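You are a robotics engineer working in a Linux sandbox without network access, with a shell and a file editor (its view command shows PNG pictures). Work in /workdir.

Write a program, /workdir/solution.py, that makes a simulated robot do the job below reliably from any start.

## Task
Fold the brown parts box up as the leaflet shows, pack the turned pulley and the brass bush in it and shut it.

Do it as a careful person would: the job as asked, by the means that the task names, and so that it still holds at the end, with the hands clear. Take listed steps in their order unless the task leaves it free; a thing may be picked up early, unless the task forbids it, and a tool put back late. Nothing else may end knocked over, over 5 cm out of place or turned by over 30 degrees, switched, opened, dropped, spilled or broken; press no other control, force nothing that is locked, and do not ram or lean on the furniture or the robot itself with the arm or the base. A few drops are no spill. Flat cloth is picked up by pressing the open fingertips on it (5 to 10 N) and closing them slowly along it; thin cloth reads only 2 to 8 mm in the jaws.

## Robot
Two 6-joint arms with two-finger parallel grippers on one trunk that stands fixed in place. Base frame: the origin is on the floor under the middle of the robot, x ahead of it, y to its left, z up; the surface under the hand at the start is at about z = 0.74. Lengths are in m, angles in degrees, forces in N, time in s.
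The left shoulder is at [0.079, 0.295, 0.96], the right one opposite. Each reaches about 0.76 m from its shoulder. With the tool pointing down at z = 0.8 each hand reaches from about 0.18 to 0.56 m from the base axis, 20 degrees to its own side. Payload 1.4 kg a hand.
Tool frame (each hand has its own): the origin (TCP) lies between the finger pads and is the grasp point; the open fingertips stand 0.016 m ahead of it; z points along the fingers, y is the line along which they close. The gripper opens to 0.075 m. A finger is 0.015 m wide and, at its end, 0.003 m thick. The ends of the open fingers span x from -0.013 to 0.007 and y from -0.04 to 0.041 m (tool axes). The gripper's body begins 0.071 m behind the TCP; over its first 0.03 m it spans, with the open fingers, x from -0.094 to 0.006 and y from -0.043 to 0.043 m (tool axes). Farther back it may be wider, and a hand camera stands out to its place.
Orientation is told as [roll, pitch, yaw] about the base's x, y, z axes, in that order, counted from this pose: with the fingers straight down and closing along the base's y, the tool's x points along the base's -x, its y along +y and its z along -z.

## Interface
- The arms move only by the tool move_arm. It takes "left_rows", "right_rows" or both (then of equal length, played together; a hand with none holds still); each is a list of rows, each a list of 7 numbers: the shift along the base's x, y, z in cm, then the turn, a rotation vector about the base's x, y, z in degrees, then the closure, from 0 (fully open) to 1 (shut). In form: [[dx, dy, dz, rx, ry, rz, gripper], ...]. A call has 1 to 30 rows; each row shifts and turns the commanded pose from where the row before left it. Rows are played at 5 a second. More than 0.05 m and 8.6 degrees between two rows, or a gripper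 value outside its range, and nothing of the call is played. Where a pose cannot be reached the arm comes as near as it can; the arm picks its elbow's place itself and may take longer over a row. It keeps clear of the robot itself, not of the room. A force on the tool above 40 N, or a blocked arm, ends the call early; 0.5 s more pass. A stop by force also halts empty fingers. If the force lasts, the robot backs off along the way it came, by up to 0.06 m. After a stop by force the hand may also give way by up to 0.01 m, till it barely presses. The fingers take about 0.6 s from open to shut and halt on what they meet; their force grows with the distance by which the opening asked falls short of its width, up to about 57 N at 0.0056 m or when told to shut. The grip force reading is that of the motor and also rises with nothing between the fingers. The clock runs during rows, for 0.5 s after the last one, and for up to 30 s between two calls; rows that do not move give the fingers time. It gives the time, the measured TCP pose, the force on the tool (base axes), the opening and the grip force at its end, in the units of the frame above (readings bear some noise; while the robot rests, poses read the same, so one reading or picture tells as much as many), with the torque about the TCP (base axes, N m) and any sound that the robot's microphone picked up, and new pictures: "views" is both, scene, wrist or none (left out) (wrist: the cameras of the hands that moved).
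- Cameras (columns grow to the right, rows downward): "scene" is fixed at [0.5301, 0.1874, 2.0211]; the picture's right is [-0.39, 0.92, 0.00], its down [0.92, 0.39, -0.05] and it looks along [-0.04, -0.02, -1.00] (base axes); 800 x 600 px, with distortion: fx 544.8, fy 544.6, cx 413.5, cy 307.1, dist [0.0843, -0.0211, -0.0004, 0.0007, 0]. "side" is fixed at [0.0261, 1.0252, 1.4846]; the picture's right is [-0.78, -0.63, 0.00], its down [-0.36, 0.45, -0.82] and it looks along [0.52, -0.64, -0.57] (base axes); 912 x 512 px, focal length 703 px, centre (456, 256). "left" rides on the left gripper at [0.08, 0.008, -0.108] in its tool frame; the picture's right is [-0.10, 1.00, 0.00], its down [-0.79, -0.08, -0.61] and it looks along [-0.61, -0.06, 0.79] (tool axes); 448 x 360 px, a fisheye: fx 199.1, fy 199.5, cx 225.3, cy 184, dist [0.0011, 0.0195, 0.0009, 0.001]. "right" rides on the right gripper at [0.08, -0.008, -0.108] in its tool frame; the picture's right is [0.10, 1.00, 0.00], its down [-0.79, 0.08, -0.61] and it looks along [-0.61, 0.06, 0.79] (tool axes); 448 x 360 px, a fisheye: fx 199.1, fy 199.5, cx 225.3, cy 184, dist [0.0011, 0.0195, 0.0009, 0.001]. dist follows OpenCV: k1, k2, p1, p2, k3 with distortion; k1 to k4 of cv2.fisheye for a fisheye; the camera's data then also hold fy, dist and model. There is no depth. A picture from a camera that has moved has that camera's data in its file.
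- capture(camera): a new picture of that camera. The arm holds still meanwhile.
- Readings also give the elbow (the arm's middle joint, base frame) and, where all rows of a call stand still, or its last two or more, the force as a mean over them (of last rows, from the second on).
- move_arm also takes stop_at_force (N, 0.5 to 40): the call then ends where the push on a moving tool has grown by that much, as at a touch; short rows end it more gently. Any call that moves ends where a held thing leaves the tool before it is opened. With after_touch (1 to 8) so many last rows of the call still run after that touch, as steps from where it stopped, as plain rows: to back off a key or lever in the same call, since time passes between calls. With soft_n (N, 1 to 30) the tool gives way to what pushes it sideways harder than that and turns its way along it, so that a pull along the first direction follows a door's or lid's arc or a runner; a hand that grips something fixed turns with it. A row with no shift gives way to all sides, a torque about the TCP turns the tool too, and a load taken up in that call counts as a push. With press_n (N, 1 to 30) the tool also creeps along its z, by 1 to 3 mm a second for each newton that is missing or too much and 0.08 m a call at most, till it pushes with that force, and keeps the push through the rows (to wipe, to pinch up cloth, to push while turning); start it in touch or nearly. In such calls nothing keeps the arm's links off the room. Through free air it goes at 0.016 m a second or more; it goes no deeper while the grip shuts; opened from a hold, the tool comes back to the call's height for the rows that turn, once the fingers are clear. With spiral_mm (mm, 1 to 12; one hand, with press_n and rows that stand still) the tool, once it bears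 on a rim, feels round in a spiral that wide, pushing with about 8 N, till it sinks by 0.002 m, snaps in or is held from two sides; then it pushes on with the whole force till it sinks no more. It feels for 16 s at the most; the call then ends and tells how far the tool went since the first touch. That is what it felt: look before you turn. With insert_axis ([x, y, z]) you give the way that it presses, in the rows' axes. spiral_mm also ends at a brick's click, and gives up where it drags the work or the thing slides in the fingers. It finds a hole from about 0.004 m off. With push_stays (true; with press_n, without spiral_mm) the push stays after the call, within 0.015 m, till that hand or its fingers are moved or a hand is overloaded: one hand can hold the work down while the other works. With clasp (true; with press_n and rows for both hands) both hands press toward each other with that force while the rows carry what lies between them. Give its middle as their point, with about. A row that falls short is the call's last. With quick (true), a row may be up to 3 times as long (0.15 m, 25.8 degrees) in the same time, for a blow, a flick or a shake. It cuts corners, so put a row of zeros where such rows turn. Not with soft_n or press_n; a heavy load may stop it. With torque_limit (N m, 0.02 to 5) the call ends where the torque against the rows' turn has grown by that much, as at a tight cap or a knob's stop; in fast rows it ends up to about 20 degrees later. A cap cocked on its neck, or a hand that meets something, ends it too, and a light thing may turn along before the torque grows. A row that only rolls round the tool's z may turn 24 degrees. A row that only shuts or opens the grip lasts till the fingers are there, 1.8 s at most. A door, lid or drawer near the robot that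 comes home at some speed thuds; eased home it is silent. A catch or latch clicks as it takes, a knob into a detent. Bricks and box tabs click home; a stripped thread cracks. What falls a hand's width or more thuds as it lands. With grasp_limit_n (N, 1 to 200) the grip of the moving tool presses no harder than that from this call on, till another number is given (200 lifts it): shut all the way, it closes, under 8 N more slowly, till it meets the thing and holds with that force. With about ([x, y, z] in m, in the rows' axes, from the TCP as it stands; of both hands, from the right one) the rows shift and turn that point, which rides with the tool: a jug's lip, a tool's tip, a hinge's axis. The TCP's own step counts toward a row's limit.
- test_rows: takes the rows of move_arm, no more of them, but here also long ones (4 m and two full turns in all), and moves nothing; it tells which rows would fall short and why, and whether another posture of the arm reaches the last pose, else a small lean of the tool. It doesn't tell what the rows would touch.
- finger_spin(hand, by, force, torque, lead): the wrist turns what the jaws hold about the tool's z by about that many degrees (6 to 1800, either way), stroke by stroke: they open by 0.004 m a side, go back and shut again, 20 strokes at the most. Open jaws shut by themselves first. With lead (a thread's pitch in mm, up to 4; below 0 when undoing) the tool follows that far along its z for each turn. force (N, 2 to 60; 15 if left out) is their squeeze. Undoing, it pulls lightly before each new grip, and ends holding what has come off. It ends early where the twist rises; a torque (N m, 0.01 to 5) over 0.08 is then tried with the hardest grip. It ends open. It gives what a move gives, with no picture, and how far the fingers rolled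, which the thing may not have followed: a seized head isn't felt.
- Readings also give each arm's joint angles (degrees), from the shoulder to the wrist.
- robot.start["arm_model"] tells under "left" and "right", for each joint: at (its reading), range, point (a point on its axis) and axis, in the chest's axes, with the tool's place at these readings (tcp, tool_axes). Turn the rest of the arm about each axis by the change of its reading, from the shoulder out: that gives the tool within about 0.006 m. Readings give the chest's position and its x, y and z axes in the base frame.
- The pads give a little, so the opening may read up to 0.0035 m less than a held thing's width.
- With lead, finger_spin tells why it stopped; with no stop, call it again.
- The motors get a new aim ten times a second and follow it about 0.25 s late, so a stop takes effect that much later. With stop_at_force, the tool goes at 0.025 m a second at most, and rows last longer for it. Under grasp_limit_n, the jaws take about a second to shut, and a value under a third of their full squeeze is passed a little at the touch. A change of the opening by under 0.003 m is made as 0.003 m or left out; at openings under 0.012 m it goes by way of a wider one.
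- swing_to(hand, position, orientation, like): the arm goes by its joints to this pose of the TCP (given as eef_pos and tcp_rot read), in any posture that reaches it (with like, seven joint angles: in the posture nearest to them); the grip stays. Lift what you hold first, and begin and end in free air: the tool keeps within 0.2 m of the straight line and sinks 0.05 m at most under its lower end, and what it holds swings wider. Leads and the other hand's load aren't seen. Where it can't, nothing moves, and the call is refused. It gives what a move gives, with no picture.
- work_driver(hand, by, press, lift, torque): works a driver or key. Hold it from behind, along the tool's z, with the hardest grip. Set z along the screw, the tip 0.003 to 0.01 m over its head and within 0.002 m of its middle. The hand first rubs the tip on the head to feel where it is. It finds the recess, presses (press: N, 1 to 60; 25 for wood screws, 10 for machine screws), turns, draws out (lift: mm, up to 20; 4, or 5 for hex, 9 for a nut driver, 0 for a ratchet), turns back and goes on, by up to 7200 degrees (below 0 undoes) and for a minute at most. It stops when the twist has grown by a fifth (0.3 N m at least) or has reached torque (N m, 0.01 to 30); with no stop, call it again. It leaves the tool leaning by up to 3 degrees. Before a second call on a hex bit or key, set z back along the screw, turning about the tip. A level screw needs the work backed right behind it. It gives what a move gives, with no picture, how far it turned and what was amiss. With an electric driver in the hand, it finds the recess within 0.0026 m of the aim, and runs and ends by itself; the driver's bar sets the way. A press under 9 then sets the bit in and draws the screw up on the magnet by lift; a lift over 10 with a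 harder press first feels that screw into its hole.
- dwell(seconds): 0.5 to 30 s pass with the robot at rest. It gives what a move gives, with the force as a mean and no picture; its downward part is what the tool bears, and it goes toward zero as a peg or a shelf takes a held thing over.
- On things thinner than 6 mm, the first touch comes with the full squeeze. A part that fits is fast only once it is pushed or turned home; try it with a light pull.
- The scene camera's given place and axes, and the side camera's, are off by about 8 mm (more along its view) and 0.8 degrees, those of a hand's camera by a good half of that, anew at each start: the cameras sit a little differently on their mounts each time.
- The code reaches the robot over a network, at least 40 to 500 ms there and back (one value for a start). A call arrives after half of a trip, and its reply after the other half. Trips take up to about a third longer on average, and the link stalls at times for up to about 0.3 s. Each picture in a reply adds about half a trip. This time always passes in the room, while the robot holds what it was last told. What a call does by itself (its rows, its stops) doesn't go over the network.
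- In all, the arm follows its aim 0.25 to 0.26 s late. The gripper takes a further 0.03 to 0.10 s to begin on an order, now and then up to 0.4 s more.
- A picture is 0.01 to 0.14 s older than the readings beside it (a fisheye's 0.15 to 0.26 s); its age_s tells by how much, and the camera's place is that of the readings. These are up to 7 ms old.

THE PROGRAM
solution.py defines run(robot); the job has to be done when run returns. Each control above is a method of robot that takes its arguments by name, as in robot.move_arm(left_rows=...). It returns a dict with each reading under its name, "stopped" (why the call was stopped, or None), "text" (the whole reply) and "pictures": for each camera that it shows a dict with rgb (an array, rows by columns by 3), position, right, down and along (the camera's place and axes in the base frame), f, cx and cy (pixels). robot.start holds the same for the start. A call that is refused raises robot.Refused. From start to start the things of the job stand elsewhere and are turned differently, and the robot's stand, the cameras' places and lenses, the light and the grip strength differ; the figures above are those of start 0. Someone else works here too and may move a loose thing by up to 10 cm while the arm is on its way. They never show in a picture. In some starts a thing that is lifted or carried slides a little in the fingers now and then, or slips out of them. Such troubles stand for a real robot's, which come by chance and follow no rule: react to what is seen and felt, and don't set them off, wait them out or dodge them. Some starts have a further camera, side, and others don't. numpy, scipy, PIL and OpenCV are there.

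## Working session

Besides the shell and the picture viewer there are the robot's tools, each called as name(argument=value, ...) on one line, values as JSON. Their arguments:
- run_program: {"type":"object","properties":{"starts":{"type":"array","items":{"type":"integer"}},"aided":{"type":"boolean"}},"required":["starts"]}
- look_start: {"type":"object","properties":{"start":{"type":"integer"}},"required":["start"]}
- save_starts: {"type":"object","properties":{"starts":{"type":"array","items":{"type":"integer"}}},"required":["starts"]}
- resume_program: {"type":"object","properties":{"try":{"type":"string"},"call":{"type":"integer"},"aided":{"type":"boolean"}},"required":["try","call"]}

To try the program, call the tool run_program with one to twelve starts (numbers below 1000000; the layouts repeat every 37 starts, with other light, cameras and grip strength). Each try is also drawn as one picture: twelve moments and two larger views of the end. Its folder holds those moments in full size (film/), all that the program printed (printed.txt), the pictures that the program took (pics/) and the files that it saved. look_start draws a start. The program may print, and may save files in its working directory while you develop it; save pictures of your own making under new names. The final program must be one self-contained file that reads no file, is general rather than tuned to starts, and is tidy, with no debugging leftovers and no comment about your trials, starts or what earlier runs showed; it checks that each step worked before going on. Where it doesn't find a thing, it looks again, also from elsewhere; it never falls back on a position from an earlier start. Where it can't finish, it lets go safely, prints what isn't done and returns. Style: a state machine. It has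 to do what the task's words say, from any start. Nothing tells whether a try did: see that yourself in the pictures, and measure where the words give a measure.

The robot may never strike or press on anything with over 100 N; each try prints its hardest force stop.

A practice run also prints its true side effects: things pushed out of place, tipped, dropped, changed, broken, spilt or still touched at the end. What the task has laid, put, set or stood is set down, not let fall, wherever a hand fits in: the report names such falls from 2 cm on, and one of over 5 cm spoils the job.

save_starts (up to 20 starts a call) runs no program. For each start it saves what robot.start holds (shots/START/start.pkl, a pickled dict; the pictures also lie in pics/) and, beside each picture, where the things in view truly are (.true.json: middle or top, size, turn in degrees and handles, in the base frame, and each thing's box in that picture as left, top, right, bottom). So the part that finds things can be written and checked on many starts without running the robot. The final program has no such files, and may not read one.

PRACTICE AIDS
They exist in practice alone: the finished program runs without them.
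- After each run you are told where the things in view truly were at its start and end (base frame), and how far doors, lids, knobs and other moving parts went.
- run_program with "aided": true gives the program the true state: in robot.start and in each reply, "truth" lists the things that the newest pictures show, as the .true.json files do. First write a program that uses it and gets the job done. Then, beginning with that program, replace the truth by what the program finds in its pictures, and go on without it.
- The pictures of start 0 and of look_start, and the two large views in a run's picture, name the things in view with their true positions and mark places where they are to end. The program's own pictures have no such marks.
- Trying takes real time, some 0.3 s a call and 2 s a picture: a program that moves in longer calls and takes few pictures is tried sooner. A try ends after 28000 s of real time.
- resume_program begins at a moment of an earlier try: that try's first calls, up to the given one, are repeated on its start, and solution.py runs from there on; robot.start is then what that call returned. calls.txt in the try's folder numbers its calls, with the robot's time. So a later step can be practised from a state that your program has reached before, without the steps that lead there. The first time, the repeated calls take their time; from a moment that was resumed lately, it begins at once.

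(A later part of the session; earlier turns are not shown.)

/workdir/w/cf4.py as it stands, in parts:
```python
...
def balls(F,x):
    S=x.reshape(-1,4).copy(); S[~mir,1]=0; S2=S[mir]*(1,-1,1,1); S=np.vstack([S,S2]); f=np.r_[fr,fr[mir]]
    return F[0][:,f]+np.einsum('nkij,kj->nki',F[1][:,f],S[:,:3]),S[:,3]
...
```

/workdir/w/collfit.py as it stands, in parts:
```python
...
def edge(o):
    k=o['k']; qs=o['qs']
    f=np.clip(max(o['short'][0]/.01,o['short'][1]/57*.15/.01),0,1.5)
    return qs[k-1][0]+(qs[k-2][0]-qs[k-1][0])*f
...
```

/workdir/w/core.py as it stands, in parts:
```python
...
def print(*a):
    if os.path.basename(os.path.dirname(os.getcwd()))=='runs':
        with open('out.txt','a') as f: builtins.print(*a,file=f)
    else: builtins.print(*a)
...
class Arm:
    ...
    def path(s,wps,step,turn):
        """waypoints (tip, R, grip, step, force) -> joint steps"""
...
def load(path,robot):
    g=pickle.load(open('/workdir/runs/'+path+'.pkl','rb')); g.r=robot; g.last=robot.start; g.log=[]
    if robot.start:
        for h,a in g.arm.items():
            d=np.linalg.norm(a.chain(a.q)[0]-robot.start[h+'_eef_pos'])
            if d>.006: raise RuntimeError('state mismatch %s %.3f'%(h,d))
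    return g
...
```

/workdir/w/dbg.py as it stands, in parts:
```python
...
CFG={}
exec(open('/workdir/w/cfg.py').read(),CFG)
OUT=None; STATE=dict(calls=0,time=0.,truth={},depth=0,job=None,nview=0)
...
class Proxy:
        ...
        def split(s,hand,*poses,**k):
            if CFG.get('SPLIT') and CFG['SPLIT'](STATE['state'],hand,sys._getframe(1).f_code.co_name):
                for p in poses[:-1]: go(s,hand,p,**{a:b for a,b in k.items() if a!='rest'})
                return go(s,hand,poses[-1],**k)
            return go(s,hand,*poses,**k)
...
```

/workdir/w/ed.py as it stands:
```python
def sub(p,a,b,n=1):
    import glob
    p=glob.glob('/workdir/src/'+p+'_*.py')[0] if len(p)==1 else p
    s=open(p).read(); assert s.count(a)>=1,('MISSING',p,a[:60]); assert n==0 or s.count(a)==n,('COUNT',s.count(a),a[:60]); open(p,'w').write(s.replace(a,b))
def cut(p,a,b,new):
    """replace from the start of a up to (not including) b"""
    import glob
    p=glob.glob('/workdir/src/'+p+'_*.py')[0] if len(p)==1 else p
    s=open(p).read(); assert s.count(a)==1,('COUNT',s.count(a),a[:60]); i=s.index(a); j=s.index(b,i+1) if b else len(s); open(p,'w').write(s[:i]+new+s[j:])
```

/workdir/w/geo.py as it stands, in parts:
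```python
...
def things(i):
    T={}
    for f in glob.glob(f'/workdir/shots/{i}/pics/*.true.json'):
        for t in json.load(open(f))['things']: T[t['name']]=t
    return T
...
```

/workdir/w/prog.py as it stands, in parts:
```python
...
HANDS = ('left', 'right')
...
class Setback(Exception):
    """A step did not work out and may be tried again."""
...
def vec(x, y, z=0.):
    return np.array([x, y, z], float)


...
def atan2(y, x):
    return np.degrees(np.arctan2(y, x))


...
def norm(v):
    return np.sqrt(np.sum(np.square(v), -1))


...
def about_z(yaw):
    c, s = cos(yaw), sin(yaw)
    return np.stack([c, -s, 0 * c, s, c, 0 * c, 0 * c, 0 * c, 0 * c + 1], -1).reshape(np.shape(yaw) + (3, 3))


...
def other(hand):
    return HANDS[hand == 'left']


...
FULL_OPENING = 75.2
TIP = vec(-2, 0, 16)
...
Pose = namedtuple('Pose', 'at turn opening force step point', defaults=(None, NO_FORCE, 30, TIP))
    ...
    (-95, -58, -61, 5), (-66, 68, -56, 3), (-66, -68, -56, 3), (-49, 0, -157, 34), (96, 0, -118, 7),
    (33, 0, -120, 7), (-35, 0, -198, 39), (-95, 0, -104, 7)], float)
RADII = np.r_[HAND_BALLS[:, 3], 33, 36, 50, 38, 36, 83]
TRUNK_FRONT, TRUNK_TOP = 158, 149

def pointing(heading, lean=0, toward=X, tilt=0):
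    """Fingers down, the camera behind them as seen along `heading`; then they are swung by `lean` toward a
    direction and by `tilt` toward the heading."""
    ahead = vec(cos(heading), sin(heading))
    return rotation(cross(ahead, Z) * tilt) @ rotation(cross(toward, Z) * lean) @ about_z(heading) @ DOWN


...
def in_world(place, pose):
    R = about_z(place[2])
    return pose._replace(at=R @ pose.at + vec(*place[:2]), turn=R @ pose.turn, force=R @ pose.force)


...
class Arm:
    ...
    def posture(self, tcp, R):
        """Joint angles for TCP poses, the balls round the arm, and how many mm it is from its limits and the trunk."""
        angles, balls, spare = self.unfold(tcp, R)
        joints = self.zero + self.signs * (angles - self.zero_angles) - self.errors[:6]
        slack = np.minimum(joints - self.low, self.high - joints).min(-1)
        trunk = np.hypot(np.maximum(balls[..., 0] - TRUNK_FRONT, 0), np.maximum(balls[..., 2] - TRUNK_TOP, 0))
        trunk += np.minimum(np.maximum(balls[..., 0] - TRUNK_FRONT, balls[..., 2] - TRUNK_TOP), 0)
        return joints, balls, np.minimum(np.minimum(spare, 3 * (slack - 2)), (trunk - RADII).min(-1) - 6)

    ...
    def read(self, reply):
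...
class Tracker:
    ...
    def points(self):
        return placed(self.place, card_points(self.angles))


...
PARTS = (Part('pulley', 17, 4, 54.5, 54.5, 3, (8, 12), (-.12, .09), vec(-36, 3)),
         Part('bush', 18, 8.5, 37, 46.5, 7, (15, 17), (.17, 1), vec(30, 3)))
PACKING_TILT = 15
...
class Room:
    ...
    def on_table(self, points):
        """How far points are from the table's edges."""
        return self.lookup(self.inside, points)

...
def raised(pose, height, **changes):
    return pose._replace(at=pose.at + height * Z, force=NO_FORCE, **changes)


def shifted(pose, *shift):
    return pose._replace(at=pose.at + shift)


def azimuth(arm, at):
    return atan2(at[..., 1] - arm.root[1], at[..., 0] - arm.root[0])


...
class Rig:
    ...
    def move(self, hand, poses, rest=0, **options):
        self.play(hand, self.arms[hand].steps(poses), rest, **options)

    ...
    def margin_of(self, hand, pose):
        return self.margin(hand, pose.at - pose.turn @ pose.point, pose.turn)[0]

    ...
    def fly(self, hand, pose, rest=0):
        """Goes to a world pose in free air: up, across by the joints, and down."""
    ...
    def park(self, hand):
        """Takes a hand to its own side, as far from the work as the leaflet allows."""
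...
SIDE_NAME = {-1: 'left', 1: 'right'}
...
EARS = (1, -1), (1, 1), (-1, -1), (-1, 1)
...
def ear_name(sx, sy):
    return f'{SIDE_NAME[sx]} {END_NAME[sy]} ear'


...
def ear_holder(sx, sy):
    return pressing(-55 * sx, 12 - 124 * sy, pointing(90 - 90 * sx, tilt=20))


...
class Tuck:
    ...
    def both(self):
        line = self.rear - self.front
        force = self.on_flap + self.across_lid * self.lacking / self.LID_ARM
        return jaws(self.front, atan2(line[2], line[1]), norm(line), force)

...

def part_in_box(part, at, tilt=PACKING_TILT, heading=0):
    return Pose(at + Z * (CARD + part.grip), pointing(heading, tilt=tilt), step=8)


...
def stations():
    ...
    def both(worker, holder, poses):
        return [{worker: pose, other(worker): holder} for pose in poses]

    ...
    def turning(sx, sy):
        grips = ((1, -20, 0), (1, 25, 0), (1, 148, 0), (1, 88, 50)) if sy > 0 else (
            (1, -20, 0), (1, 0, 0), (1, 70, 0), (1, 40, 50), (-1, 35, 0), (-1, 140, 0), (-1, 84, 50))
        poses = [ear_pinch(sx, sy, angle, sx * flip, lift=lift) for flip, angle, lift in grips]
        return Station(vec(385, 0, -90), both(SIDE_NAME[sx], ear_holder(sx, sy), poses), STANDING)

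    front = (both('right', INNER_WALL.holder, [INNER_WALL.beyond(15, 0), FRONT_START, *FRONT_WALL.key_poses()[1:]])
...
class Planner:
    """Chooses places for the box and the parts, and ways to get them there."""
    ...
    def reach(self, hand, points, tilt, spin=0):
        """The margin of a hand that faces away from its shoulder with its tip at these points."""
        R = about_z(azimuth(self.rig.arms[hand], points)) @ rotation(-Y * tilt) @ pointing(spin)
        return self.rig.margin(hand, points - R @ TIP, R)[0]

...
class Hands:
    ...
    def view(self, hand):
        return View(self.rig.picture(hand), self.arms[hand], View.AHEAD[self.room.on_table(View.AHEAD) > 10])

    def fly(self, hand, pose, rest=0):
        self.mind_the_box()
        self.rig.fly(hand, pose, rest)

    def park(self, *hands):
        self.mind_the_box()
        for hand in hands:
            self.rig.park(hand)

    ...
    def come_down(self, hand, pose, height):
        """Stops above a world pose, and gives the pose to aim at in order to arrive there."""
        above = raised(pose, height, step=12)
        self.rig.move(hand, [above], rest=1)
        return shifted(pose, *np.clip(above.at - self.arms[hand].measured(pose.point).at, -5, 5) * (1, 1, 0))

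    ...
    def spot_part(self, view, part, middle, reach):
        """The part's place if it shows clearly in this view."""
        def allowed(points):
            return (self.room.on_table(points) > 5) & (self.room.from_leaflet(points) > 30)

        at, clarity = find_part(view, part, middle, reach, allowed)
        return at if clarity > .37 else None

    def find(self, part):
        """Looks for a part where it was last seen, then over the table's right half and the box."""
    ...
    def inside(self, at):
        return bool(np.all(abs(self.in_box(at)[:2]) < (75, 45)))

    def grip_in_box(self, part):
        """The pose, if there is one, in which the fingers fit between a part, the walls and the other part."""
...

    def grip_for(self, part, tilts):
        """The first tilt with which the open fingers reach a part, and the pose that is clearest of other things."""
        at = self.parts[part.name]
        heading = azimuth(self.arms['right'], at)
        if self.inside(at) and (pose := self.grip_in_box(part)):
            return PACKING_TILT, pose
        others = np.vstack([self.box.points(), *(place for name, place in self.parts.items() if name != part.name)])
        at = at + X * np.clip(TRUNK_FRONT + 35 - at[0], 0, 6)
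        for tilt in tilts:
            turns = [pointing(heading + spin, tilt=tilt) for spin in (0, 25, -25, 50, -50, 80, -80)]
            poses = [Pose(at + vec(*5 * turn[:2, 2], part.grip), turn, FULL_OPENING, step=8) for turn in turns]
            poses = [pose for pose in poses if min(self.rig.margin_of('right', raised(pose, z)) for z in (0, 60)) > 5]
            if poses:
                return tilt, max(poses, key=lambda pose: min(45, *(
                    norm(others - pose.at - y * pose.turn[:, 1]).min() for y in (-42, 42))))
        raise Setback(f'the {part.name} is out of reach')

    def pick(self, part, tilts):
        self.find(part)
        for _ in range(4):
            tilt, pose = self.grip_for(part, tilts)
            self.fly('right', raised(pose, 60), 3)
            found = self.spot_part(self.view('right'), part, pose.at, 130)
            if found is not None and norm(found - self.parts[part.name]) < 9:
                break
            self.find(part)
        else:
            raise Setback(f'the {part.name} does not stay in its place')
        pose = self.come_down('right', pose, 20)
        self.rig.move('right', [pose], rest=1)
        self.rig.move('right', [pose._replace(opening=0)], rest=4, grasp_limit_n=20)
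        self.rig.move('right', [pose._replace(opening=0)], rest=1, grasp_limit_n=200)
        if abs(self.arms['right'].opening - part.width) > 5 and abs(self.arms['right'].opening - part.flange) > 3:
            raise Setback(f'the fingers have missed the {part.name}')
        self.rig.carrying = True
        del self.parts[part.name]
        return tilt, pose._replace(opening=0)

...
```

```bash
cd /workdir; cat > /tmp/e2.py <<'E'
import sys; sys.path.insert(0,'/workdir/w')
from ed import *
cut('h',"    def grip_for(self, part, tilts):","        pose = self.come_down('right', pose, 20)",'''    def other_things(self, part):
        return np.vstack([self.box.points(), *(at for name, at in self.parts.items() if name != part.name)])

    def grip_for(self, part, tilts):
        """The first tilt with which the open fingers reach a part, and the pose that is clearest of other things."""
        at, others = self.parts[part.name], self.other_things(part)
        heading = azimuth(self.arms['right'], at)
        if self.inside(at) and (pose := self.grip_in_box(part)):
            return PACKING_TILT, pose
        at = at + X * np.clip(TRUNK_FRONT + 35 - at[0], 0, 6)
        for tilt in tilts:
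            poses = [round_part(at, part.grip, heading + spin, tilt) for spin in (0, 25, -25, 50, -50, 80, -80)]
            poses = [pose for pose in poses if min(self.rig.margin_of('right', raised(pose, z)) for z in (0, 60)) > 5]
            if poses:
                return tilt, max(poses, key=lambda pose: min(45, *(
                    norm(others - pose.at - y * pose.turn[:, 1]).min() for y in (-42, 42))))
        return None, None

    def fetch_plan(self, part):
        """The hand, its grip and the shift that bring a part to a free place in the right hand's reach."""
        def margin(grip):
            shifts = X * max(0, TRUNK_FRONT + 40 - at[0]), -70 * grip[1].turn[:, 2], way, way - 70 * grip[1].turn[:, 2]
            return min(self.rig.margin_of(grip[0], shifted(grip[1], *shift)) for shift in shifts)

        at = self.parts[part.name]
        ends = at + 100 * about_z(np.arange(0, 360, 15))[..., 0]
        merits = (self.planner.reach('right', ends, PACKING_TILT), cKDTree(self.other_things(part)).query(ends)[0],
                  self.room.on_table(ends))
        way = ends[np.argmax(np.minimum(merits, 50).sum(0))] - at
        poses = [round_part(at, 8, heading, tilt) for heading in range(-90, 91, 15) for tilt in (-42, -20, 5, 25, 42)]
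        grip = max(product(HANDS, poses), key=margin)
        if margin(grip) < 3:
            raise Setback(f'the {part.name} is out of reach')
        return *grip, way

    def fetch(self, part):
        """Draws a part out that lies too far off for the right hand, or under the trunk's edge."""
        hand, pose, way = self.fetch_plan(part)
        end, back = shifted(pose, *way), -70 * pose.turn[:, 2]
        self.park(other(hand))
        self.fly(hand, shifted(pose, *back))
        self.rig.move(hand, [pose], rest=1)
        self.rig.move(hand, [pose._replace(opening=0)], rest=4, grasp_limit_n=20)
        self.rig.move(hand, [raised(pose, 8, opening=0), raised(end, 8, opening=0), end._replace(opening=0)], rest=1)
        self.rig.move(hand, [end], rest=2, grasp_limit_n=200)
        self.rig.move(hand, [shifted(end, *back)])
        self.parts[part.name] = self.parts[part.name] + way

    def pick(self, part, tilts):
        for _ in range(5):
            self.find(part)
            tilt, pose = self.grip_for(part, tilts)
            if pose is None:
                self.fetch(part)
                continue
            self.fly('right', raised(pose, 60), 3)
            found = self.spot_part(self.view('right'), part, pose.at, 130)
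            if found is not None and norm(found - self.parts[part.name]) < 9:
                break
        else:
            raise Setback(f'the {part.name} does not stay in its place')
''')
sub('f',"def part_in_box(",'''def round_part(at, height, heading, tilt):
    """Open jaws round a part that lies on the table."""
    turn = pointing(heading, tilt=tilt)
    return Pose(at + vec(*5 * turn[:2, 2], height), turn, FULL_OPENING, step=8)


def part_in_box(''')
E
python3 /tmp/e2.py; ./build; sed -n '/def pick/,/def set_down/p' src/h_hands.py; awk 'length>120' src/*.py; cat > w/t30.py <<'E'
import sys,pickle; sys.path.insert(0,'/workdir/w')
import dbg,prog
from prog import *
job=pickle.load(open('/workdir/runs/123_start3846/s_46.pkl','rb'))[0]; job.planner=Planner(job.rig,job.room)
part=PARTS[0]; job.parts={}
job.box.place=vec(480,330,0)
for y in range(250,-451,-70):
    row=[]
    for x in (145,165,185,205,240,300,400,500,560,620,680):
        job.parts[part.name]=vec(x,y)
        t,p=job.grip_for(part,(PACKING_TILT, 5, 25, -10, 35, -20, -28, 42, 48))
        if p is not None: row.append('%-15s'%('.%d'%t)); continue
        try:
            h,p,way=job.fetch_plan(part); z=p.turn[:,2]; job.parts[part.name]=vec(x,y)+way
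            ok=job.grip_for(part,(PACKING_TILT, 5, 25, -10, 35, -20, -28, 42, 48))[1] is not None
            row.append('%-15s'%('%s%.0f@%.0f>%.0f%s'%(h[0],np.degrees(np.arccos(-z[2])),atan2(z[1],z[0]),atan2(way[1],way[0]),'' if ok else '!')))
        except Setback: row.append('%-15s'%'X')
    print('%5d'%y,*row,flush=True)
E
python3 w/t30.py
```

```text
    def pick(self, part, tilts):
        for _ in range(5):
            self.find(part)
            tilt, pose = self.grip_for(part, tilts)
            if pose is None:
                self.fetch(part)
                continue
            self.fly('right', raised(pose, 60), 3)
            found = self.spot_part(self.view('right'), part, pose.at, 130)
            if found is not None and norm(found - self.parts[part.name]) < 9:
                break
        else:
            raise Setback(f'the {part.name} does not stay in its place')
        pose = self.come_down('right', pose, 20)
        self.rig.move('right', [pose], rest=1)
        self.rig.move('right', [pose._replace(opening=0)], rest=4, grasp_limit_n=20)
        self.rig.move('right', [pose._replace(opening=0)], rest=1, grasp_limit_n=200)
        if abs(self.arms['right'].opening - part.width) > 5 and abs(self.arms['right'].opening - part.flange) > 3:
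            raise Setback(f'the fingers have missed the {part.name}')
        self.rig.carrying = True
        del self.parts[part.name]
        return tilt, pose._replace(opening=0)

    def set_down(self, part, start, end, height):
  250 l42@-165>-15    l42@-150>-30    l42@-150>-30    l42@-150>-45    .42             .35             .42             l42@45>-135     l42@45>-135     l42@30>-105!    l42@0>-120!    
  180 l42@-165>0      l42@-150>0      l42@-150>-15    l42@-150>-30    .35             .15             .25             .42             l42@15>-120     l42@-15>-120    l42@-15>-135   
  110 l42@-165>0      l42@-150>0      .-28            .-28            .5              .15             .15             .35             .42             l42@-15>-150    l42@-15>-150   
   40 l42@-165>0      l42@-150>0      .-28            .-20            .5              .15             .15             .25             .35             .42             X              
  -30 r42@165>15      l42@-150>15     .-28            .-28            .5              .15             .15             .15             .25             .35             .48            
 -100 r42@165>15      l42@-150>15     .-28            .-28            .-10            .15             .15             .15             .15             .35             .42            
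 -170 r42@165>15      r42@150>15      .-28            .-20            .5              .15             .15             .15             .15             .25             .35            
 -240 r42@180>15      r42@150>15      .-28            .-28            .5              .15             .15             .15             .15             .25             .35            
 -310 r42@180>0       r42@-150>0      .-28            .-28            .-10            .15             .15             .15             .15             .25             .35            
 -380 r42@180>15      r42@-150>15     .-28            .-28            .5              .15             .15             .15             .15             .25             .35            
 -450 r42@180>60      r42@-150>-15    .-28            .-28            .5              .15             .15             .15             .15             .25             .42            
```

```bash
cd /workdir; cat > w/cfg.py <<'E'
TRACE='pick fetch set_down back_off'.split();PEEK=['fetch','set_down'];CAM='scene';MAXSET=2;RESUME='/workdir/runs/123_start3846/s_46.pkl';STOP='place'
E
./build
```

```text
(no output)
```

resume_program(try="123_start3846", call=46, aided=true)

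```text
start 3846: the program ran to its end; ended at 186 s after 38 calls; force stops 0; side effects: none; picture: runs/125_start3846/film.png
truly, at the start (base frame, m): brown parts box middle [0.384, 0.216, 0.741], turned 42.0 degrees; turned pulley middle [0.222, -0.009, 0.748], turned -163.0 degrees; brown parts box inside top [0.383, 0.217, 0.743], turned 42.0 degrees; brass bush middle [0.395, -0.088, 0.749], turned -38.0 degrees; brown parts box back wall middle [0.323, 0.283, 0.741], turned to -0.0 degrees (shut 90.0, open 0.0); brown parts box left back ear middle [0.236, 0.199, 0.741], turned to 0.0 degrees (shut 90.0, open 0.0); brown parts box lid middle [0.265, 0.346, 0.741], turned to -0.0 degrees (shut 90.0, open 0.0); brown parts box left side middle [0.295, 0.134, 0.741], turned to -0.0 degrees (shut 90.0, open 0.0); brown parts box left lid wing middle [0.184, 0.275, 0.741], turned to 0.0 degrees (shut 90.0, open 0.0); brown parts box right back ear middle [0.414, 0.362, 0.741], turned to 0.0 degrees (shut 90.0, open 0.0); brown parts box front wall middle [0.446, 0.149, 0.741], turned to -0.0 degrees (shut 90.0, open 0.0); brown parts box right side middle [0.473, 0.297, 0.741], turned to -0.0 degrees (shut 90.0, open 0.0); brown parts box right lid wing middle [0.343, 0.421, 0.741], turned to 0.0 degrees (shut 90.0, open 0.0); brown parts box left front ear middle [0.355, 0.07, 0.741], turned to -0.0 degrees (shut 90.0, open 0.0); brown parts box lid flap middle [0.211, 0.405, 0.741], turned to -0.0 degrees (shut 90.0, open 0.0); brown parts box wall top middle [0.468, 0.125, 0.741], turned to -0.0 degrees (shut 90.0, open 0.0)
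truly, at the end (base frame, m): brown parts box middle [0.384, 0.216, 0.741], turned 42.0 degrees; turned pulley middle [0.173, 0.063, 0.748], turned -164.0 degrees; brown parts box inside top [0.383, 0.217, 0.743], turned 42.0 degrees; brass bush middle [0.395, -0.088, 0.749], turned -38.0 degrees; brown parts box left side middle [0.295, 0.134, 0.741], turned to -0.0 degrees (shut 90.0, open 0.0); brown parts box left back ear middle [0.236, 0.199, 0.741], turned to 0.0 degrees (shut 90.0, open 0.0); brown parts box left front ear middle [0.355, 0.07, 0.741], turned to -0.0 degrees (shut 90.0, open 0.0); brown parts box left lid wing middle [0.184, 0.275, 0.741], turned to 0.0 degrees (shut 90.0, open 0.0); brown parts box back wall middle [0.323, 0.283, 0.741], turned to -0.0 degrees (shut 90.0, open 0.0); brown parts box front wall middle [0.446, 0.149, 0.741], turned to -0.0 degrees (shut 90.0, open 0.0); brown parts box lid middle [0.265, 0.346, 0.741], turned to -0.0 degrees (shut 90.0, open 0.0); brown parts box wall top middle [0.468, 0.125, 0.741], turned to -0.0 degrees (shut 90.0, open 0.0); brown parts box inner wall middle [0.489, 0.101, 0.741], turned to -0.0 degrees (shut 90.0, open 0.0); brown parts box lid flap middle [0.211, 0.405, 0.741], turned to -0.0 degrees (shut 90.0, open 0.0); brown parts box right side middle [0.473, 0.297, 0.741], turned to -0.0 degrees (shut 90.0, open 0.0); brown parts box right back ear middle [0.414, 0.362, 0.741], turned to 0.0 degrees (shut 90.0, open 0.0)
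truly, parts that move: brown parts box back wall turns from 90 (shut) to 0 (open) degrees: -0 at the start, -0 to -0 on the way, -0 at the end; brown parts box left back ear turns from 90 (shut) to 0 (open) degrees: 0 at the start, 0 to 0 on the way, 0 at the end; brown parts box lid turns from 90 (shut) to 0 (open) degrees: -0 at the start, -0 to -0 on the way, -0 at the end; brown parts box left side turns from 90 (shut) to 0 (open) degrees: -0 at the start, -0 to -0 on the way, -0 at the end; brown parts box left lid wing turns from 90 (shut) to 0 (open) degrees: 0 at the start, 0 to 0 on the way, 0 at the end; brown parts box right back ear turns from 90 (shut) to 0 (open) degrees: 0 at the start, 0 to 0 on the way, 0 at the end; brown parts box front wall turns from 90 (shut) to 0 (open) degrees: -0 at the start, -0 to -0 on the way, -0 at the end; brown parts box right side turns from 90 (shut) to 0 (open) degrees: -0 at the start, -0 to -0 on the way, -0 at the end
clear: the left arm fell short
clear: the left arm fell short
The box is folded, packed and shut.
```

```bash
cd /workdir; cut -c1-200 runs/125_start3846/out.txt; sed -n '/===== ears/,/===== front_wall/p' runs/123_start3834/out.txt | cut -c1-230 | head -34
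```

```text
  46  108.1 ===== clear
  46  108.1 pick pulley (15,5,25,-10,35,-20,-28,42,48)
  49  121.2  spot v1 pulley OK 0.54 [166.0 61.6] err [-7.0 -1.4]
  49  121.2  fetch pulley
  52  130.5   TEXT left hand out of reach, approached as far as the arm can: row 7 (row 7: the arm would meet the robot's body; short by 0.007 m and 0.0 degrees)
  53  131.5 SETBACK the left arm fell short @ enter:1807 clear:1881 put_aside:1763 pick:1729 fetch:1717 move:902 play:884
  54  131.5 TRUE setback [384.0 216.0 42.5]   p[173.0 63.0 8.0] b[395.0 -88.0 9.0]
  54  131.5 back_off
  61  143.0 ===== clear
  61  143.0 pick pulley (15,5,25,-10,35,-20,-28,42,48)
  64  147.8  spot v2 pulley OK 0.68 [166.9 60.1] err [-6.1 -2.9]
  64  147.8  fetch pulley
  67  157.3   TEXT left hand out of reach, approached as far as the arm can: row 7 (row 7: the arm would meet the robot's body; short by 0.005 m and 0.0 degrees)
  68  158.3 SETBACK the left arm fell short @ enter:1807 clear:1881 put_aside:1763 pick:1729 fetch:1717 move:902 play:884
  69  158.3 TRUE setback    p[173.0 63.0 8.0] b[395.0 -88.0 9.0]
  69  158.3 back_off
  76  170.1 ===== clear
  76  170.1 pick pulley (15,5,25,-10,35,-20,-28,42,48)
  79  174.9  spot v3 pulley OK 0.66 [166.4 60.3] err [-6.6 -2.7]
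  79  174.9  fetch pulley
  82  184.6   TEXT left hand out of reach, approached as far as the arm can: row 7 (row 7: the arm would meet the robot's body; short by 0.005 m and 0.0 degrees)
  83  185.5 SETBACK the left arm fell short @ enter:1807 clear:1881 put_aside:1763 pick:1729 fetch:1717 move:902 play:884
  84  185.5 TRUE setback    p[173.0 63.0 8.0] b[395.0 -88.0 9.0]
  84  185.5 END setbacks {'clear': 3} real 44 s cpu 11 s
 171  380.9 ===== ears
 171  380.9 turn_ear 1 -1
 174  386.7   locate v50 l OK  m169 c0.01 s0.02 [406.3 -8.8 -91.8] mv [-2.0 0.2 0.2] err [-6.7 -10.8 -1.3] | rfe-10 | T rfe999
 178  395.6  locate v51 r OK  m98 c0.01 s0.00 [408.4 -8.9 -92.2] mv [2.1 -0.1 -0.4] err [-4.6 -10.9 -1.8]
 190  427.7  locate v52 r OK  m112 c0.01 s0.00 [408.9 -8.2 -92.3] mv [0.6 0.7 -0.2] err [-4.1 -10.2 -1.9]
 202  463.5 SETBACK the left hand cannot reach [547.  41.  63.] @ enter:1768 ears:1868 turn_ear:1631 approach:1468 fly:1412 fly:941 joints_for:361
 203  463.5 TRUE setback   rfe83
 203  463.5 back_off
 204  464.7  TEXT left hand out of reach, approached as far as the arm can: row 1 (row 1: the arm can't take that pose from this posture; short by 0.01 m and 1.0 degrees)
 210  474.3 ===== ears
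 210  474.3 turn_ear 1 1
 213  479.7   locate v53 l OK  m179 c0.02 s0.00 [407.5 -9.5 -92.1] mv [-1.5 -1.3 0.2] err [-5.5 -11.5 -1.6] | rbe-12 | T rbe-13
 217  489.4  locate v54 r OK  m107 c0.01 s0.01 [413.0 -9.4 -92.3] mv [5.5 0.1 -0.2] err [0.0 -11.4 -1.9]
 230  527.4  locate v55 l OK  m176 c0.02 s0.00 [412.0 -6.0 -89.9] mv [-1.1 3.4 2.5] err [-5.0 -12.0 -1.6] | rbe83 | T rbe86
 231  527.4  TRUE turn_ear [417.0 6.0 -88.3]  rs88 rbe86 wt1
 231  527.4 turn_ear -1 -1
 235  540.6   locate v56 r OK  m202 c0.00 s0.00 [424.6 -0.2 -90.0] mv [12.6 5.8 -0.2] err [7.6 -6.2 -1.7] | lfe-15 | T lfe-15
 237  543.2   locate v57 r OK  m198 c0.00 s0.00 [424.4 -0.2 -90.1] mv [12.5 5.8 -0.2] err [7.4 -6.2 -1.8] | lfe-15 | T lfe-15
 238  546.0   STOPPED stopped in row 6 (right hand): the force on the tool passed its limit at 40 N (the readings are from after the stop); the commanded pose is now the measured one
 238  546.0 SETBACK stopped in row 6 (right hand): the force on the tool passed its limit at 40 N (the readings are from after the stop); the commanded pose is now the measured one @ enter:1768 ears:1868 turn_ear:1607 hold:1477 co
 239  546.0 TRUE setback   
 239  546.0 back_off
 246  560.9 ===== ears
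 246  560.9 carry_box [385.0 0.0 -90.0]
 249  565.9  locate v58 r OK  m141 c0.01 s0.00 [413.2 -5.8 -90.1] mv [-11.2 -5.6 -0.1] err [-3.8 -12.8 -1.9]
 251  568.2  locate v59 r OK  m139 c0.01 s0.00 [413.1 -5.8 -90.1] mv [-11.3 -5.6 -0.1] err [-3.9 -12.8 -1.9]
 258  580.4  locate v60 r OK  m173 c0.01 s0.00 [388.6 0.4 -90.8] mv [3.6 0.4 -0.8] err [-6.4 -8.6 -1.8]
 258  580.4 turn_ear -1 -1
 261  585.9   locate v61 r OK  m192 c0.01 s0.00 [391.9 -0.7 -90.6] mv [3.3 -1.1 0.1] err [-3.1 -9.7 -1.6] | lfe-15 | T lfe-15
 265  594.3  locate v62 l OK  m82 c0.01 s0.00 [390.9 -1.0 -90.2] mv [-1.0 -0.4 0.4] err [-4.1 -10.0 -1.3]
 277  626.9  locate v63 l OK  m86 c0.01 s0.00 [388.4 -0.8 -90.1] mv [-2.5 0.2 0.1] err [-6.6 -9.8 -1.2]
 290  660.8  locate v64 r OK  m190 c0.01 s0.00 [390.3 -1.1 -89.9] mv [1.9 -0.3 0.2] err [-3.7 -8.1 -1.5] | lfe78 | T lfe82
 291  660.8  TRUE turn_ear [394.0 7.0 -88.4]  lfe82
 291  660.8 turn_ear -1 1
```

```bash
cd /workdir; cat > /tmp/e3.py <<'E'
import sys; sys.path.insert(0,'/workdir/w')
from ed import *
sub('b',"    (33, 0, -120, 7), (-35, 0, -198, 39), (-95, 0, -104, 7)], float)","    (33, 0, -120, 7), (-35, 0, -198, 39), (-95, 0, -104, 7), (-2, 0, -25, 6)], float)")
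sub('b',"TRUNK_FRONT, TRUNK_TOP = 158, 149","TRUNK_FRONT, TRUNK_BOTTOM, TRUNK_TOP = 158, 45, 149")
cut('b',"        trunk = np.hypot(","        return joints, balls,","""        ahead, beyond = balls[..., 0] - TRUNK_FRONT, np.maximum(balls[..., 2] - TRUNK_TOP, TRUNK_BOTTOM - balls[..., 2])
        trunk = np.hypot(np.maximum(ahead, 0), np.maximum(beyond, 0)) + np.minimum(np.maximum(ahead, beyond), 0)
""")
cut('h',"        def margin(grip):","        at = self.parts[part.name]\n        ends","""        def margin(grip):
            return min(self.rig.margin_of(grip[0], shifted(grip[1], *shift - back * grip[1].turn[:, 2]))
                       for shift in (0, way) for back in (0, 35, 70))

""")
sub('h',"for tilt in (-42, -20, 5, 25, 42)]","for tilt in (-48, -20, 5, 25, 42)]")
E
python3 /tmp/e3.py; ./build; sed -i 's/(145,165,185,205,240,300,400,500,560,620,680)/(145,155,165,175,185,205,560,620,680)/' w/t30.py; python3 w/t30.py; awk 'length>120' src/*.py; python3 - <<'E'
import sys,pickle,glob; sys.path.insert(0,'/workdir/w')
import dbg,prog
from prog import *
for d in sorted(glob.glob('/workdir/runs/123_*')):
    c=[l.split()[0] for l in open(d+'/out.txt') if '===== ears' in l]
    if not c: continue
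    job=pickle.load(open(d+'/s_%s.pkl'%c[0],'rb'))[0]; P=job.planner; row=[]
    for ear in EARS:
        h=other(SIDE_NAME[ear[0]]); p=ear_holder(*ear)
        row.append('%s:%s'%(np.rint(P.places[ear_name(*ear)]),'/'.join('%.0f'%job.rig.margin_of(h,in_world(pl,raised(p,z))) for pl in (P.places[ear_name(*ear)],job.box.place) for z in (0,60))))
    print(d[-4:],np.rint(job.box.place),*row)
E
```

```text
  250 l48@-165>-15    l48@-165>-15    l48@-165>-30    l48@-150>-30    l48@-150>-30    l48@-135>-45    l42@45>-135     l42@30>-105!    l42@0>-120!    
  180 l48@-165>0      l48@-165>0      l20@180>0       l48@-150>0      l48@-150>-15    l48@-135>-30    l42@15>-120     l42@-15>-120    l42@-15>-135   
  110 l48@-165>0      X               l20@180>0       .-28            .-28            .-28            .42             l42@-15>-150    l42@-15>-150   
   40 X               X               l20@180>0       .-28            .-28            .-20            .35             .42             X              
  -30 X               X               l20@180>15      .-28            .-28            .-28            .25             .35             .48            
 -100 r48@165>15      X               l20@180>15      .-28            .-28            .-28            .15             .35             .42            
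 -170 r48@165>15      r48@165>15      r20@180>15      .-28            .-28            .-20            .15             .25             .35            
 -240 r48@165>15      r48@165>15      r20@180>15      .-28            .-28            .-28            .15             .25             .35            
 -310 r48@180>0       X               r20@180>0       .-28            .-28            .-28            .15             .25             .35            
 -380 r48@180>15      r48@-165>15     r20@180>15      .-28            .-28            .-28            .15             .25             .35            
 -450 r48@180>60      r48@180>60      r20@180>-15     .-28            .-28            .-28            .15             .25             .42            
3811 [386.   1. -94.] [385.   0. -90.]:34/25/23/15 [385.   0. -90.]:37/37/41/41 [385.   0. -90.]:34/25/44/35 [385.   0. -80.]:44/44/32/32
3817 [383.  -9. -96.] [385.   0. -90.]:34/25/17/8 [385.   0. -90.]:37/37/39/39 [385.   0. -90.]:34/25/55/46 [385.   0. -90.]:37/37/27/27
3820 [367.  -3. -80.] [385.   0. -90.]:34/25/78/68 [365.   0. -90.]:17/17/7/7 [385.   0. -90.]:34/25/26/17 [385.   0. -80.]:44/44/26/27
3832 [387.   2. -96.] [385.   0. -90.]:34/25/17/9 [385.   0. -90.]:37/37/43/43 [385.   0. -90.]:34/25/49/40 [385.   0. -90.]:37/37/30/30
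3834 [408.  -9. -92.] [385.   0. -90.]:34/25/4/-4 [385.   0. -90.]:37/37/62/62 [385.   0. -90.]:34/25/21/12 [385.   0. -90.]:37/37/58/58
3836 [381. -10. -93.] [385.   0. -90.]:34/25/26/17 [385.   0. -90.]:37/37/36/36 [385.   0. -90.]:34/25/49/40 [385.   0. -90.]:37/37/29/29
3838 [377.  -8. -93.] [385.   0. -90.]:34/25/32/23 [385.   0. -90.]:37/37/31/31 [385.   0. -90.]:34/25/51/42 [385.   0. -90.]:37/37/25/25
3839 [374.  11. -80.] [385.   0. -90.]:34/25/74/64 [385.   0. -90.]:37/37/15/15 [385.   0. -90.]:34/25/16/7 [385.   0. -80.]:44/44/33/33
3844 [383.   0. -92.] [385.   0. -90.]:34/25/30/21 [385.   0. -90.]:37/37/37/37 [385.   0. -90.]:34/25/43/33 [385.   0. -90.]:37/37/31/31
3845 [391.  20. 279.] [385.   0. -90.]:34/25/59/49 [385.   0. -90.]:37/37/33/33 [385.   0. -90.]:34/25/-2/-10 [425.  40. -80.]:84/84/50/50
3847 [386.   2. -86.] [385.   0. -90.]:34/25/46/36 [385.   0. -90.]:37/37/32/32 [385.   0. -90.]:34/25/21/12 [385.   0. -90.]:37/37/41/41
```

```bash
cd /workdir; cat > w/t31.py <<'E'
import sys,pickle; sys.path.insert(0,'/workdir/w')
import dbg,prog
from prog import *
job=pickle.load(open('/workdir/runs/123_start3846/s_46.pkl','rb'))[0]
for at in vec(155,40),vec(165,40),vec(155,-310):
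  for hand in HANDS:
    arm=job.arms[hand]
    for heading,tilt in (0,-48),(0,-42),(0,-36),(0,-30),(0,-20),(15,-42),(-15,-42):
        p=round_part(at,8,heading,tilt); row=[]
        for s in 0,100:
          for back in 0,35,70:
            q=shifted(p,*(s*X-back*p.turn[:,2])); tcp=q.at-q.turn@TIP
            j,balls,m=arm.posture(tcp,q.turn); sl=np.minimum(j-arm.low,arm.high-j)
            a,b=balls[:,0]-158,np.maximum(balls[:,2]-149,45-balls[:,2]); tr=np.hypot(np.maximum(a,0),np.maximum(b,0))+np.minimum(np.maximum(a,b),0)-RADII-6
            row.append('%4.0f%-4s'%(m,'b%d'%tr.argmin() if abs(tr.min()-m)<.01 else 'j%d'%sl.argmin() if abs(3*(sl.min()-2)-m)<.01 else 'r'))
        if max(float(r[:4]) for r in row)>-20: print(at[:2],hand[0],heading,tilt,*row)
E
python3 w/t31.py
```

```text
[155.  40.] l 0 -48   14b14    15b0     23j3      4j3    -26j3    -74j3  
[155.  40.] l 0 -42   10b14    11b0     34b0     28j3      2j3    -28j3  
[155.  40.] l 0 -36    7b14     7b0     28b0     51j3     27j3      1j3  
[155.  40.] l 0 -30    3b14     4b0     22b0     67b10    50j3     26j3  
[155.  40.] l 0 -20   -4b11    -2b0     10b0     39b10    67b10    62j3  
[155.  40.] l 15 -42    9b3     10b0     32b0     63j3     40j3     15j3  
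[155.  40.] l -15 -42    9b4     10b0     12j3     -1j3    -34j3    -82j3  
[155.  40.] r 0 -48   14b14    15b0     -4j3    -55j3    -66j3    -75j3  
[155.  40.] r 0 -42   10b14    11b0     20j3    -12j3    -55j3    -65j3  
[155.  40.] r 0 -36    7b14     7b0     28b0     20j3    -12j3    -55j3  
[155.  40.] r 0 -30    3b14     4b0     22b0     42r      21j3    -10j3  
[155.  40.] r 0 -20   -4b11    -2b0     10b0     39b10    57r      38j3  
[155.  40.] r 15 -42    9b3     -2j3    -37j3    -56j3    -66j3    -75j3  
[155.  40.] r -15 -42    9b4     10b0     32b0     47r      22j3     -8j3  
[165.  40.] l 0 -48   21b0     24b0     17j3     -5j3    -38j3    -86j3  
[165.  40.] l 0 -42   19b10    21b0     37j3     21j3     -6j3    -41j3  
[165.  40.] l 0 -36   12b10    17b0     38b0     44j3     20j3     -7j3  
[165.  40.] l 0 -30   11b10    14b0     32b0     67j3     44j3     19j3  
[165.  40.] l 0 -20    5b10     8b0     20b0     49b10    75b10    58j3  
[165.  40.] l 15 -42   18b10    20b0     42b0     57j3     33j3      7j3  
[165.  40.] l -15 -42   18b10    20b0      6j3    -10j3    -48j3    -83j3  
[165.  40.] r 0 -48   21b0     16j3    -13j3    -56j3    -67j3    -76j3  
[165.  40.] r 0 -42   19b10    21b0     13j3    -32j3    -56j3    -66j3  
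[165.  40.] r 0 -36   12b10    17b0     35j3     10j3    -29j3    -56j3  
[165.  40.] r 0 -30   11b10    14b0     32b0     34r      12j3    -25j3  
[165.  40.] r 0 -20    5b10     8b0     20b0     49b10    50r      32j3  
[165.  40.] r 15 -42   18b10   -10j3    -53j3    -57j3    -67j3    -75j3  
[165.  40.] r -15 -42   18b10    20b0     42b0     39j3     12j3    -21j3  
[ 155. -310.] r 0 -48   14b14    15b0     39b0     47j3     23j3     -3j3  
[ 155. -310.] r 0 -42   10b14    11b0     34b0     66j3     42j3     18j3  
[ 155. -310.] r 0 -36    7b14     7b0     28b0     84b10    62j3     38j3  
[ 155. -310.] r 0 -30    3b14     4b0     22b0     67b10    81j3     58j3  
[ 155. -310.] r 0 -20   -4b11    -2b0     10b0     39b10    67b10    89j3  
[ 155. -310.] r 15 -42    9b3     10b0     32b0     70j3     46j3     22j3  
[ 155. -310.] r -15 -42    9b4     10b0     32b0     68j3     44j3     20j3  
```

```bash
cd /workdir; cat > /tmp/e4.py <<'E'
import sys; sys.path.insert(0,'/workdir/w')
from ed import *
cut('h',"    def fetch_plan(self, part):","    def pick(self, part, tilts):",'''    def fetch_plan(self, part):
        """The hand and the poses that take a part to a free place nearby which is well in the right hand's reach."""
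        def way(heading, tilt):
            grip = round_part(at, 8, heading, tilt)
            return [*(shifted(grip, *-back * grip.turn[:, 2]) for back in (70, 35)), grip,
                    round_part(goal, 8, heading, tilt), round_part(goal, 60, heading, .7 * tilt)]

        def margin(plan):
            return min(self.rig.margin_of(plan[0], pose) for pose in plan[1])

        at = self.parts[part.name]
        goals = at + 80 * about_z(np.arange(0, 360, 15))[..., 0]
        merits = (self.planner.reach('right', goals, PACKING_TILT), cKDTree(self.other_things(part)).query(goals)[0],
                  self.room.on_table(goals))
        goal = goals[np.argmax(np.minimum(merits, 50).sum(0))]
        ways = [way(heading, tilt) for heading in range(-90, 91, 15) for tilt in (-48, -42, -35, -20, 5, 25, 42)]
        plan = max(product(HANDS, ways), key=margin)
        if margin(plan) < 0:
            raise Setback(f'the {part.name} is out of reach')
        return plan

    def fetch(self, part):
        """Draws a part out that lies too far off for the right hand, or under the trunk's edge."""
        hand, (entry, _, grip, end, above) = self.fetch_plan(part)
        self.park(other(hand))
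        self.fly(hand, entry)
        self.rig.move(hand, [grip], rest=1)
        self.rig.move(hand, [grip._replace(opening=0)], rest=4, grasp_limit_n=20)
        self.rig.move(hand, [raised(grip, 6, opening=0), raised(end, 6, opening=0), end._replace(opening=0)], rest=1)
        self.rig.move(hand, [end], rest=2, grasp_limit_n=200)
        self.rig.move(hand, [above])
        self.parts[part.name] = end.at * (1, 1, 0)

''')
sub('g',"""        return Station(vec(385, 0, -90), both(SIDE_NAME[sx], ear_holder(sx, sy), poses), STANDING)
""","""        moments = both(SIDE_NAME[sx], ear_holder(sx, sy), poses) + [{SIDE_NAME[-sx]: raised(ear_holder(sx, sy), 60)}]
        return Station(vec(385, 0, -90), moments, STANDING)
""")
E
python3 /tmp/e4.py; ./build; python3 - <<'E'
s=open('w/t30.py').read()
s=s.replace("h,p,way=job.fetch_plan(part); z=p.turn[:,2];","h,W=job.fetch_plan(part); p=W[2]; way=W[3].at-p.at; m=min(job.rig.margin_of(h,q) for q in W); z=p.turn[:,2];").replace("'' if ok else '!'","('' if ok else '!')+' %d'%m").replace('%-15s','%-18s')
open('w/t30.py','w').write(s)
E
python3 w/t30.py; awk 'length>120' src/*.py
```

```text
  250 l48@180>0! 4       l48@180>-15 13     l48@180>-15 20     l48@180>-30 25     l48@180>-30 31     l42@-165>-45 45    l42@45>-120 70     l42@0>-90! 38      l42@-15>-120! 23  
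  180 l48@180>0 4        l48@180>0 13       l48@180>0 20       l48@180>0 25       l48@-165>0 31      l42@-165>-15 45    l42@-15>-120 115   l42@-15>-120 61    l42@-15>-135! 25  
  110 l48@180>0 4        l48@180>0 13       l48@180>0 20       .-28               .-28               .-28               .42                l42@-30>-150 72    l42@-30>-150 18   
   40 l48@180>0 4        l48@180>0 13       l48@-165>0 20      .-28               .-28               .-20               .35                .42                X                 
  -30 r48@180>0 4        l48@-165>15 12     l48@-165>15 20     .-28               .-28               .-28               .25                .35                .48               
 -100 r48@180>15 4       r48@180>15 13      r48@180>15 20      .-28               .-28               .-28               .15                .35                .42               
 -170 r48@180>15 4       r48@180>15 13      r48@180>15 20      .-28               .-28               .-20               .15                .25                .35               
 -240 r48@180>0 4        r48@180>15 13      r48@180>15 20      .-28               .-28               .-28               .15                .25                .35               
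 -310 r48@180>0 4        r48@180>0 13       r48@180>0 20       .-28               .-28               .-28               .15                .25                .35               
 -380 r48@180>15 4       r48@180>15 13      r48@180>15 20      .-28               .-28               .-28               .15                .25                .35               
 -450 X                  r48@180>75 7       r48@180>75 17      .-28               .-28               .-28               .15                .25                .42               
```

resume_program(try="123_start3846", call=46, aided=true)

```text
start 3846: the program ran to its end; ended at 608 s after 182 calls; force stops 0; side effects: none; picture: runs/126_start3846/film.png
truly, at the start (base frame, m): brown parts box middle [0.384, 0.216, 0.741], turned 42.0 degrees; turned pulley middle [0.222, -0.009, 0.748], turned -163.0 degrees; brown parts box inside top [0.383, 0.217, 0.743], turned 42.0 degrees; brass bush middle [0.395, -0.088, 0.749], turned -38.0 degrees; brown parts box back wall middle [0.323, 0.283, 0.741], turned to -0.0 degrees (shut 90.0, open 0.0); brown parts box left back ear middle [0.236, 0.199, 0.741], turned to 0.0 degrees (shut 90.0, open 0.0); brown parts box lid middle [0.265, 0.346, 0.741], turned to -0.0 degrees (shut 90.0, open 0.0); brown parts box left side middle [0.295, 0.134, 0.741], turned to -0.0 degrees (shut 90.0, open 0.0); brown parts box left lid wing middle [0.184, 0.275, 0.741], turned to 0.0 degrees (shut 90.0, open 0.0); brown parts box right back ear middle [0.414, 0.362, 0.741], turned to 0.0 degrees (shut 90.0, open 0.0); brown parts box front wall middle [0.446, 0.149, 0.741], turned to -0.0 degrees (shut 90.0, open 0.0); brown parts box right side middle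 [0.473, 0.297, 0.741], turned to -0.0 degrees (shut 90.0, open 0.0); brown parts box right lid wing middle [0.343, 0.421, 0.741], turned to 0.0 degrees (shut 90.0, open 0.0); brown parts box left front ear middle [0.355, 0.07, 0.741], turned to -0.0 degrees (shut 90.0, open 0.0); brown parts box lid flap middle [0.211, 0.405, 0.741], turned to -0.0 degrees (shut 90.0, open 0.0); brown parts box wall top middle [0.468, 0.125, 0.741], turned to -0.0 degrees (shut 90.0, open 0.0)
truly, at the end (base frame, m): brown parts box middle [0.461, 0.244, 0.742], turned 60.0 degrees; turned pulley middle [0.173, 0.063, 0.748], turned -164.0 degrees; brown parts box inside top [0.459, 0.245, 0.743], turned 60.0 degrees; brass bush middle [0.395, -0.088, 0.749], turned -38.0 degrees; brown parts box left back ear middle [0.325, 0.184, 0.742], turned to 0.2 degrees (shut 90.0, open 0.0); brown parts box left side middle [0.4, 0.14, 0.742], turned to -0.0 degrees (shut 90.0, open 0.0); brown parts box left lid wing middle [0.252, 0.241, 0.742], turned to 0.0 degrees (shut 90.0, open 0.0); brown parts box left front ear middle [0.476, 0.096, 0.742], turned to 0.5 degrees (shut 90.0, open 0.0); brown parts box back wall middle [0.382, 0.29, 0.742], turned to 0.0 degrees (shut 90.0, open 0.0); brown parts box lid middle [0.308, 0.332, 0.742], turned to -0.0 degrees (shut 90.0, open 0.0); brown parts box lid flap middle [0.238, 0.373, 0.742], turned to 0.0 degrees (shut 90.0, open 0.0); brown parts box front wall middle [0.539, 0.199, 0.742], turned to -0.0 degrees (shut 90.0, open 0.0); brown parts box wall top middle [0.567, 0.182, 0.742], turned to 0.0 degrees (shut 90.0, open 0.0); brown parts box inner wall middle [0.595, 0.166, 0.742], turned to 0.0 degrees (shut 90.0, open 0.0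); brown parts box right lid wing middle [0.36, 0.427, 0.742], turned to 0.1 degrees (shut 90.0, open 0.0); brown parts box right back ear middle [0.445, 0.392, 0.742], turned to 0.1 degrees (shut 90.0, open 0.0)
truly, parts that move: brown parts box back wall turns from 90 (shut) to 0 (open) degrees: -0 at the start, -0 to -0 on the way, 0 at the end; brown parts box left back ear turns from 90 (shut) to 0 (open) degrees: 0 at the start, 0 to 0.2 on the way, 0.2 at the end; brown parts box lid turns from 90 (shut) to 0 (open) degrees: -0 at the start, -0 to -0 on the way, -0 at the end; brown parts box left side turns from 90 (shut) to 0 (open) degrees: -0 at the start, -0.1 to -0 on the way, -0 at the end; brown parts box left lid wing turns from 90 (shut) to 0 (open) degrees: 0 at the start, 0 to 0 on the way, 0 at the end; brown parts box right back ear turns from 90 (shut) to 0 (open) degrees: 0 at the start, 0 to 0.1 on the way, 0.1 at the end; brown parts box front wall turns from 90 (shut) to 0 (open) degrees: -0 at the start, -0 to -0 on the way, -0 at the end; brown parts box right side turns from 90 (shut) to 0 (open) degrees: -0 at the start, -0 to -0 on the way, 0 at the end
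clear: the pulley does not stay in its place
clear: the pulley does not stay in its place
The box is folded, packed and shut.
```

```bash
cd /workdir; cut -c1-200 runs/126_start3846/out.txt
```

```text
  46  108.1 ===== clear
  46  108.1 pick pulley (15,5,25,-10,35,-20,-28,42,48)
  49  122.8  spot v1 pulley OK 0.54 [166.4 62.0] err [-6.6 -1.0]
  49  122.8  fetch pulley
  57  146.5   TRUE fetch [431.0 222.0 53.8]   p[173.0 63.0 8.0] b[395.0 -88.0 9.0]
  60  154.2  spot v2 pulley OK 0.56 [166.9 60.2] err [-6.1 -2.8]
  60  154.2  fetch pulley
  68  178.3   TRUE fetch [461.0 244.0 59.9]   p[173.0 63.0 8.0] b[395.0 -88.0 9.0]
  71  185.9  spot v3 pulley OK 0.53 [166.4 60.7] err [-6.6 -2.3]
  71  185.9  fetch pulley
  79  209.9   TRUE fetch    p[173.0 63.0 8.0] b[395.0 -88.0 9.0]
  82  217.6  spot v4 pulley OK 0.58 [166.9 60.6] err [-6.1 -2.4]
  82  217.6  fetch pulley
  90  241.4   TRUE fetch    p[173.0 63.0 8.0] b[395.0 -88.0 9.0]
  93  249.1  spot v5 pulley OK 0.54 [167.1 60.4] err [-5.9 -2.6]
  93  249.1  fetch pulley
 101  273.2   TRUE fetch    p[173.0 63.0 8.0] b[395.0 -88.0 9.0]
 101  273.2 SETBACK the pulley does not stay in its place @ enter:1811 clear:1885 put_aside:1767 pick:1740
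 102  273.2 TRUE setback    p[173.0 63.0 8.0] b[395.0 -88.0 9.0]
 102  273.2 back_off
 109  285.2 ===== clear
 109  285.2 pick pulley (15,5,25,-10,35,-20,-28,42,48)
 112  289.9  spot v6 pulley OK 0.54 [167.1 60.6] err [-5.9 -2.4]
 112  289.9  fetch pulley
 120  314.0   TRUE fetch    p[173.0 63.0 8.0] b[395.0 -88.0 9.0]
 123  321.6  spot v7 pulley OK 0.44 [166.9 60.6] err [-6.1 -2.4]
 123  321.6  fetch pulley
 131  345.6   TRUE fetch    p[173.0 63.0 8.0] b[395.0 -88.0 9.0]
 134  353.2  spot v8 pulley OK 0.50 [167.2 60.5] err [-5.8 -2.5]
 134  353.2  fetch pulley
 142  377.2   TRUE fetch    p[173.0 63.0 8.0] b[395.0 -88.0 9.0]
 145  384.9  spot v9 pulley OK 0.54 [167.3 60.5] err [-5.7 -2.5]
 145  384.9  fetch pulley
 153  408.9   TRUE fetch    p[173.0 63.0 8.0] b[395.0 -88.0 9.0]
 156  416.5  spot v10 pulley OK 0.57 [166.9 60.4] err [-6.1 -2.6]
 156  416.5  fetch pulley
 164  440.8   TRUE fetch    p[173.0 63.0 8.0] b[395.0 -88.0 9.0]
 164  440.8 SETBACK the pulley does not stay in its place @ enter:1811 clear:1885 put_aside:1767 pick:1740
 165  440.8 TRUE setback    p[173.0 63.0 8.0] b[395.0 -88.0 9.0]
 165  440.8 back_off
 172  452.7 ===== clear
 172  452.7 pick pulley (15,5,25,-10,35,-20,-28,42,48)
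 175  457.3  spot v11 pulley OK 0.57 [167.0 60.6] err [-6.0 -2.4]
 175  457.3  fetch pulley
 183  481.4   TRUE fetch    p[173.0 63.0 8.0] b[395.0 -88.0 9.0]
 186  489.0  spot v12 pulley OK 0.57 [166.9 60.7] err [-6.1 -2.3]
 186  489.0  fetch pulley
 194  512.9   TRUE fetch    p[173.0 63.0 8.0] b[395.0 -88.0 9.0]
 197  520.5  spot v13 pulley OK 0.46 [167.0 60.3] err [-6.0 -2.7]
 197  520.5  fetch pulley
 205  544.6   TRUE fetch    p[173.0 63.0 8.0] b[395.0 -88.0 9.0]
 208  552.2  spot v14 pulley OK 0.53 [167.0 60.3] err [-6.0 -2.7]
 208  552.2  fetch pulley
 216  576.2   TRUE fetch    p[173.0 63.0 8.0] b[395.0 -88.0 9.0]
 219  583.8  spot v15 pulley OK 0.48 [166.7 60.8] err [-6.3 -2.2]
 219  583.8  fetch pulley
 227  607.7   TRUE fetch    p[173.0 63.0 8.0] b[395.0 -88.0 9.0]
 227  607.7 SETBACK the pulley does not stay in its place @ enter:1811 clear:1885 put_aside:1767 pick:1740
 228  607.7 TRUE setback    p[173.0 63.0 8.0] b[395.0 -88.0 9.0]
 228  607.7 END setbacks {'clear': 3} real 248 s cpu 22 s
```

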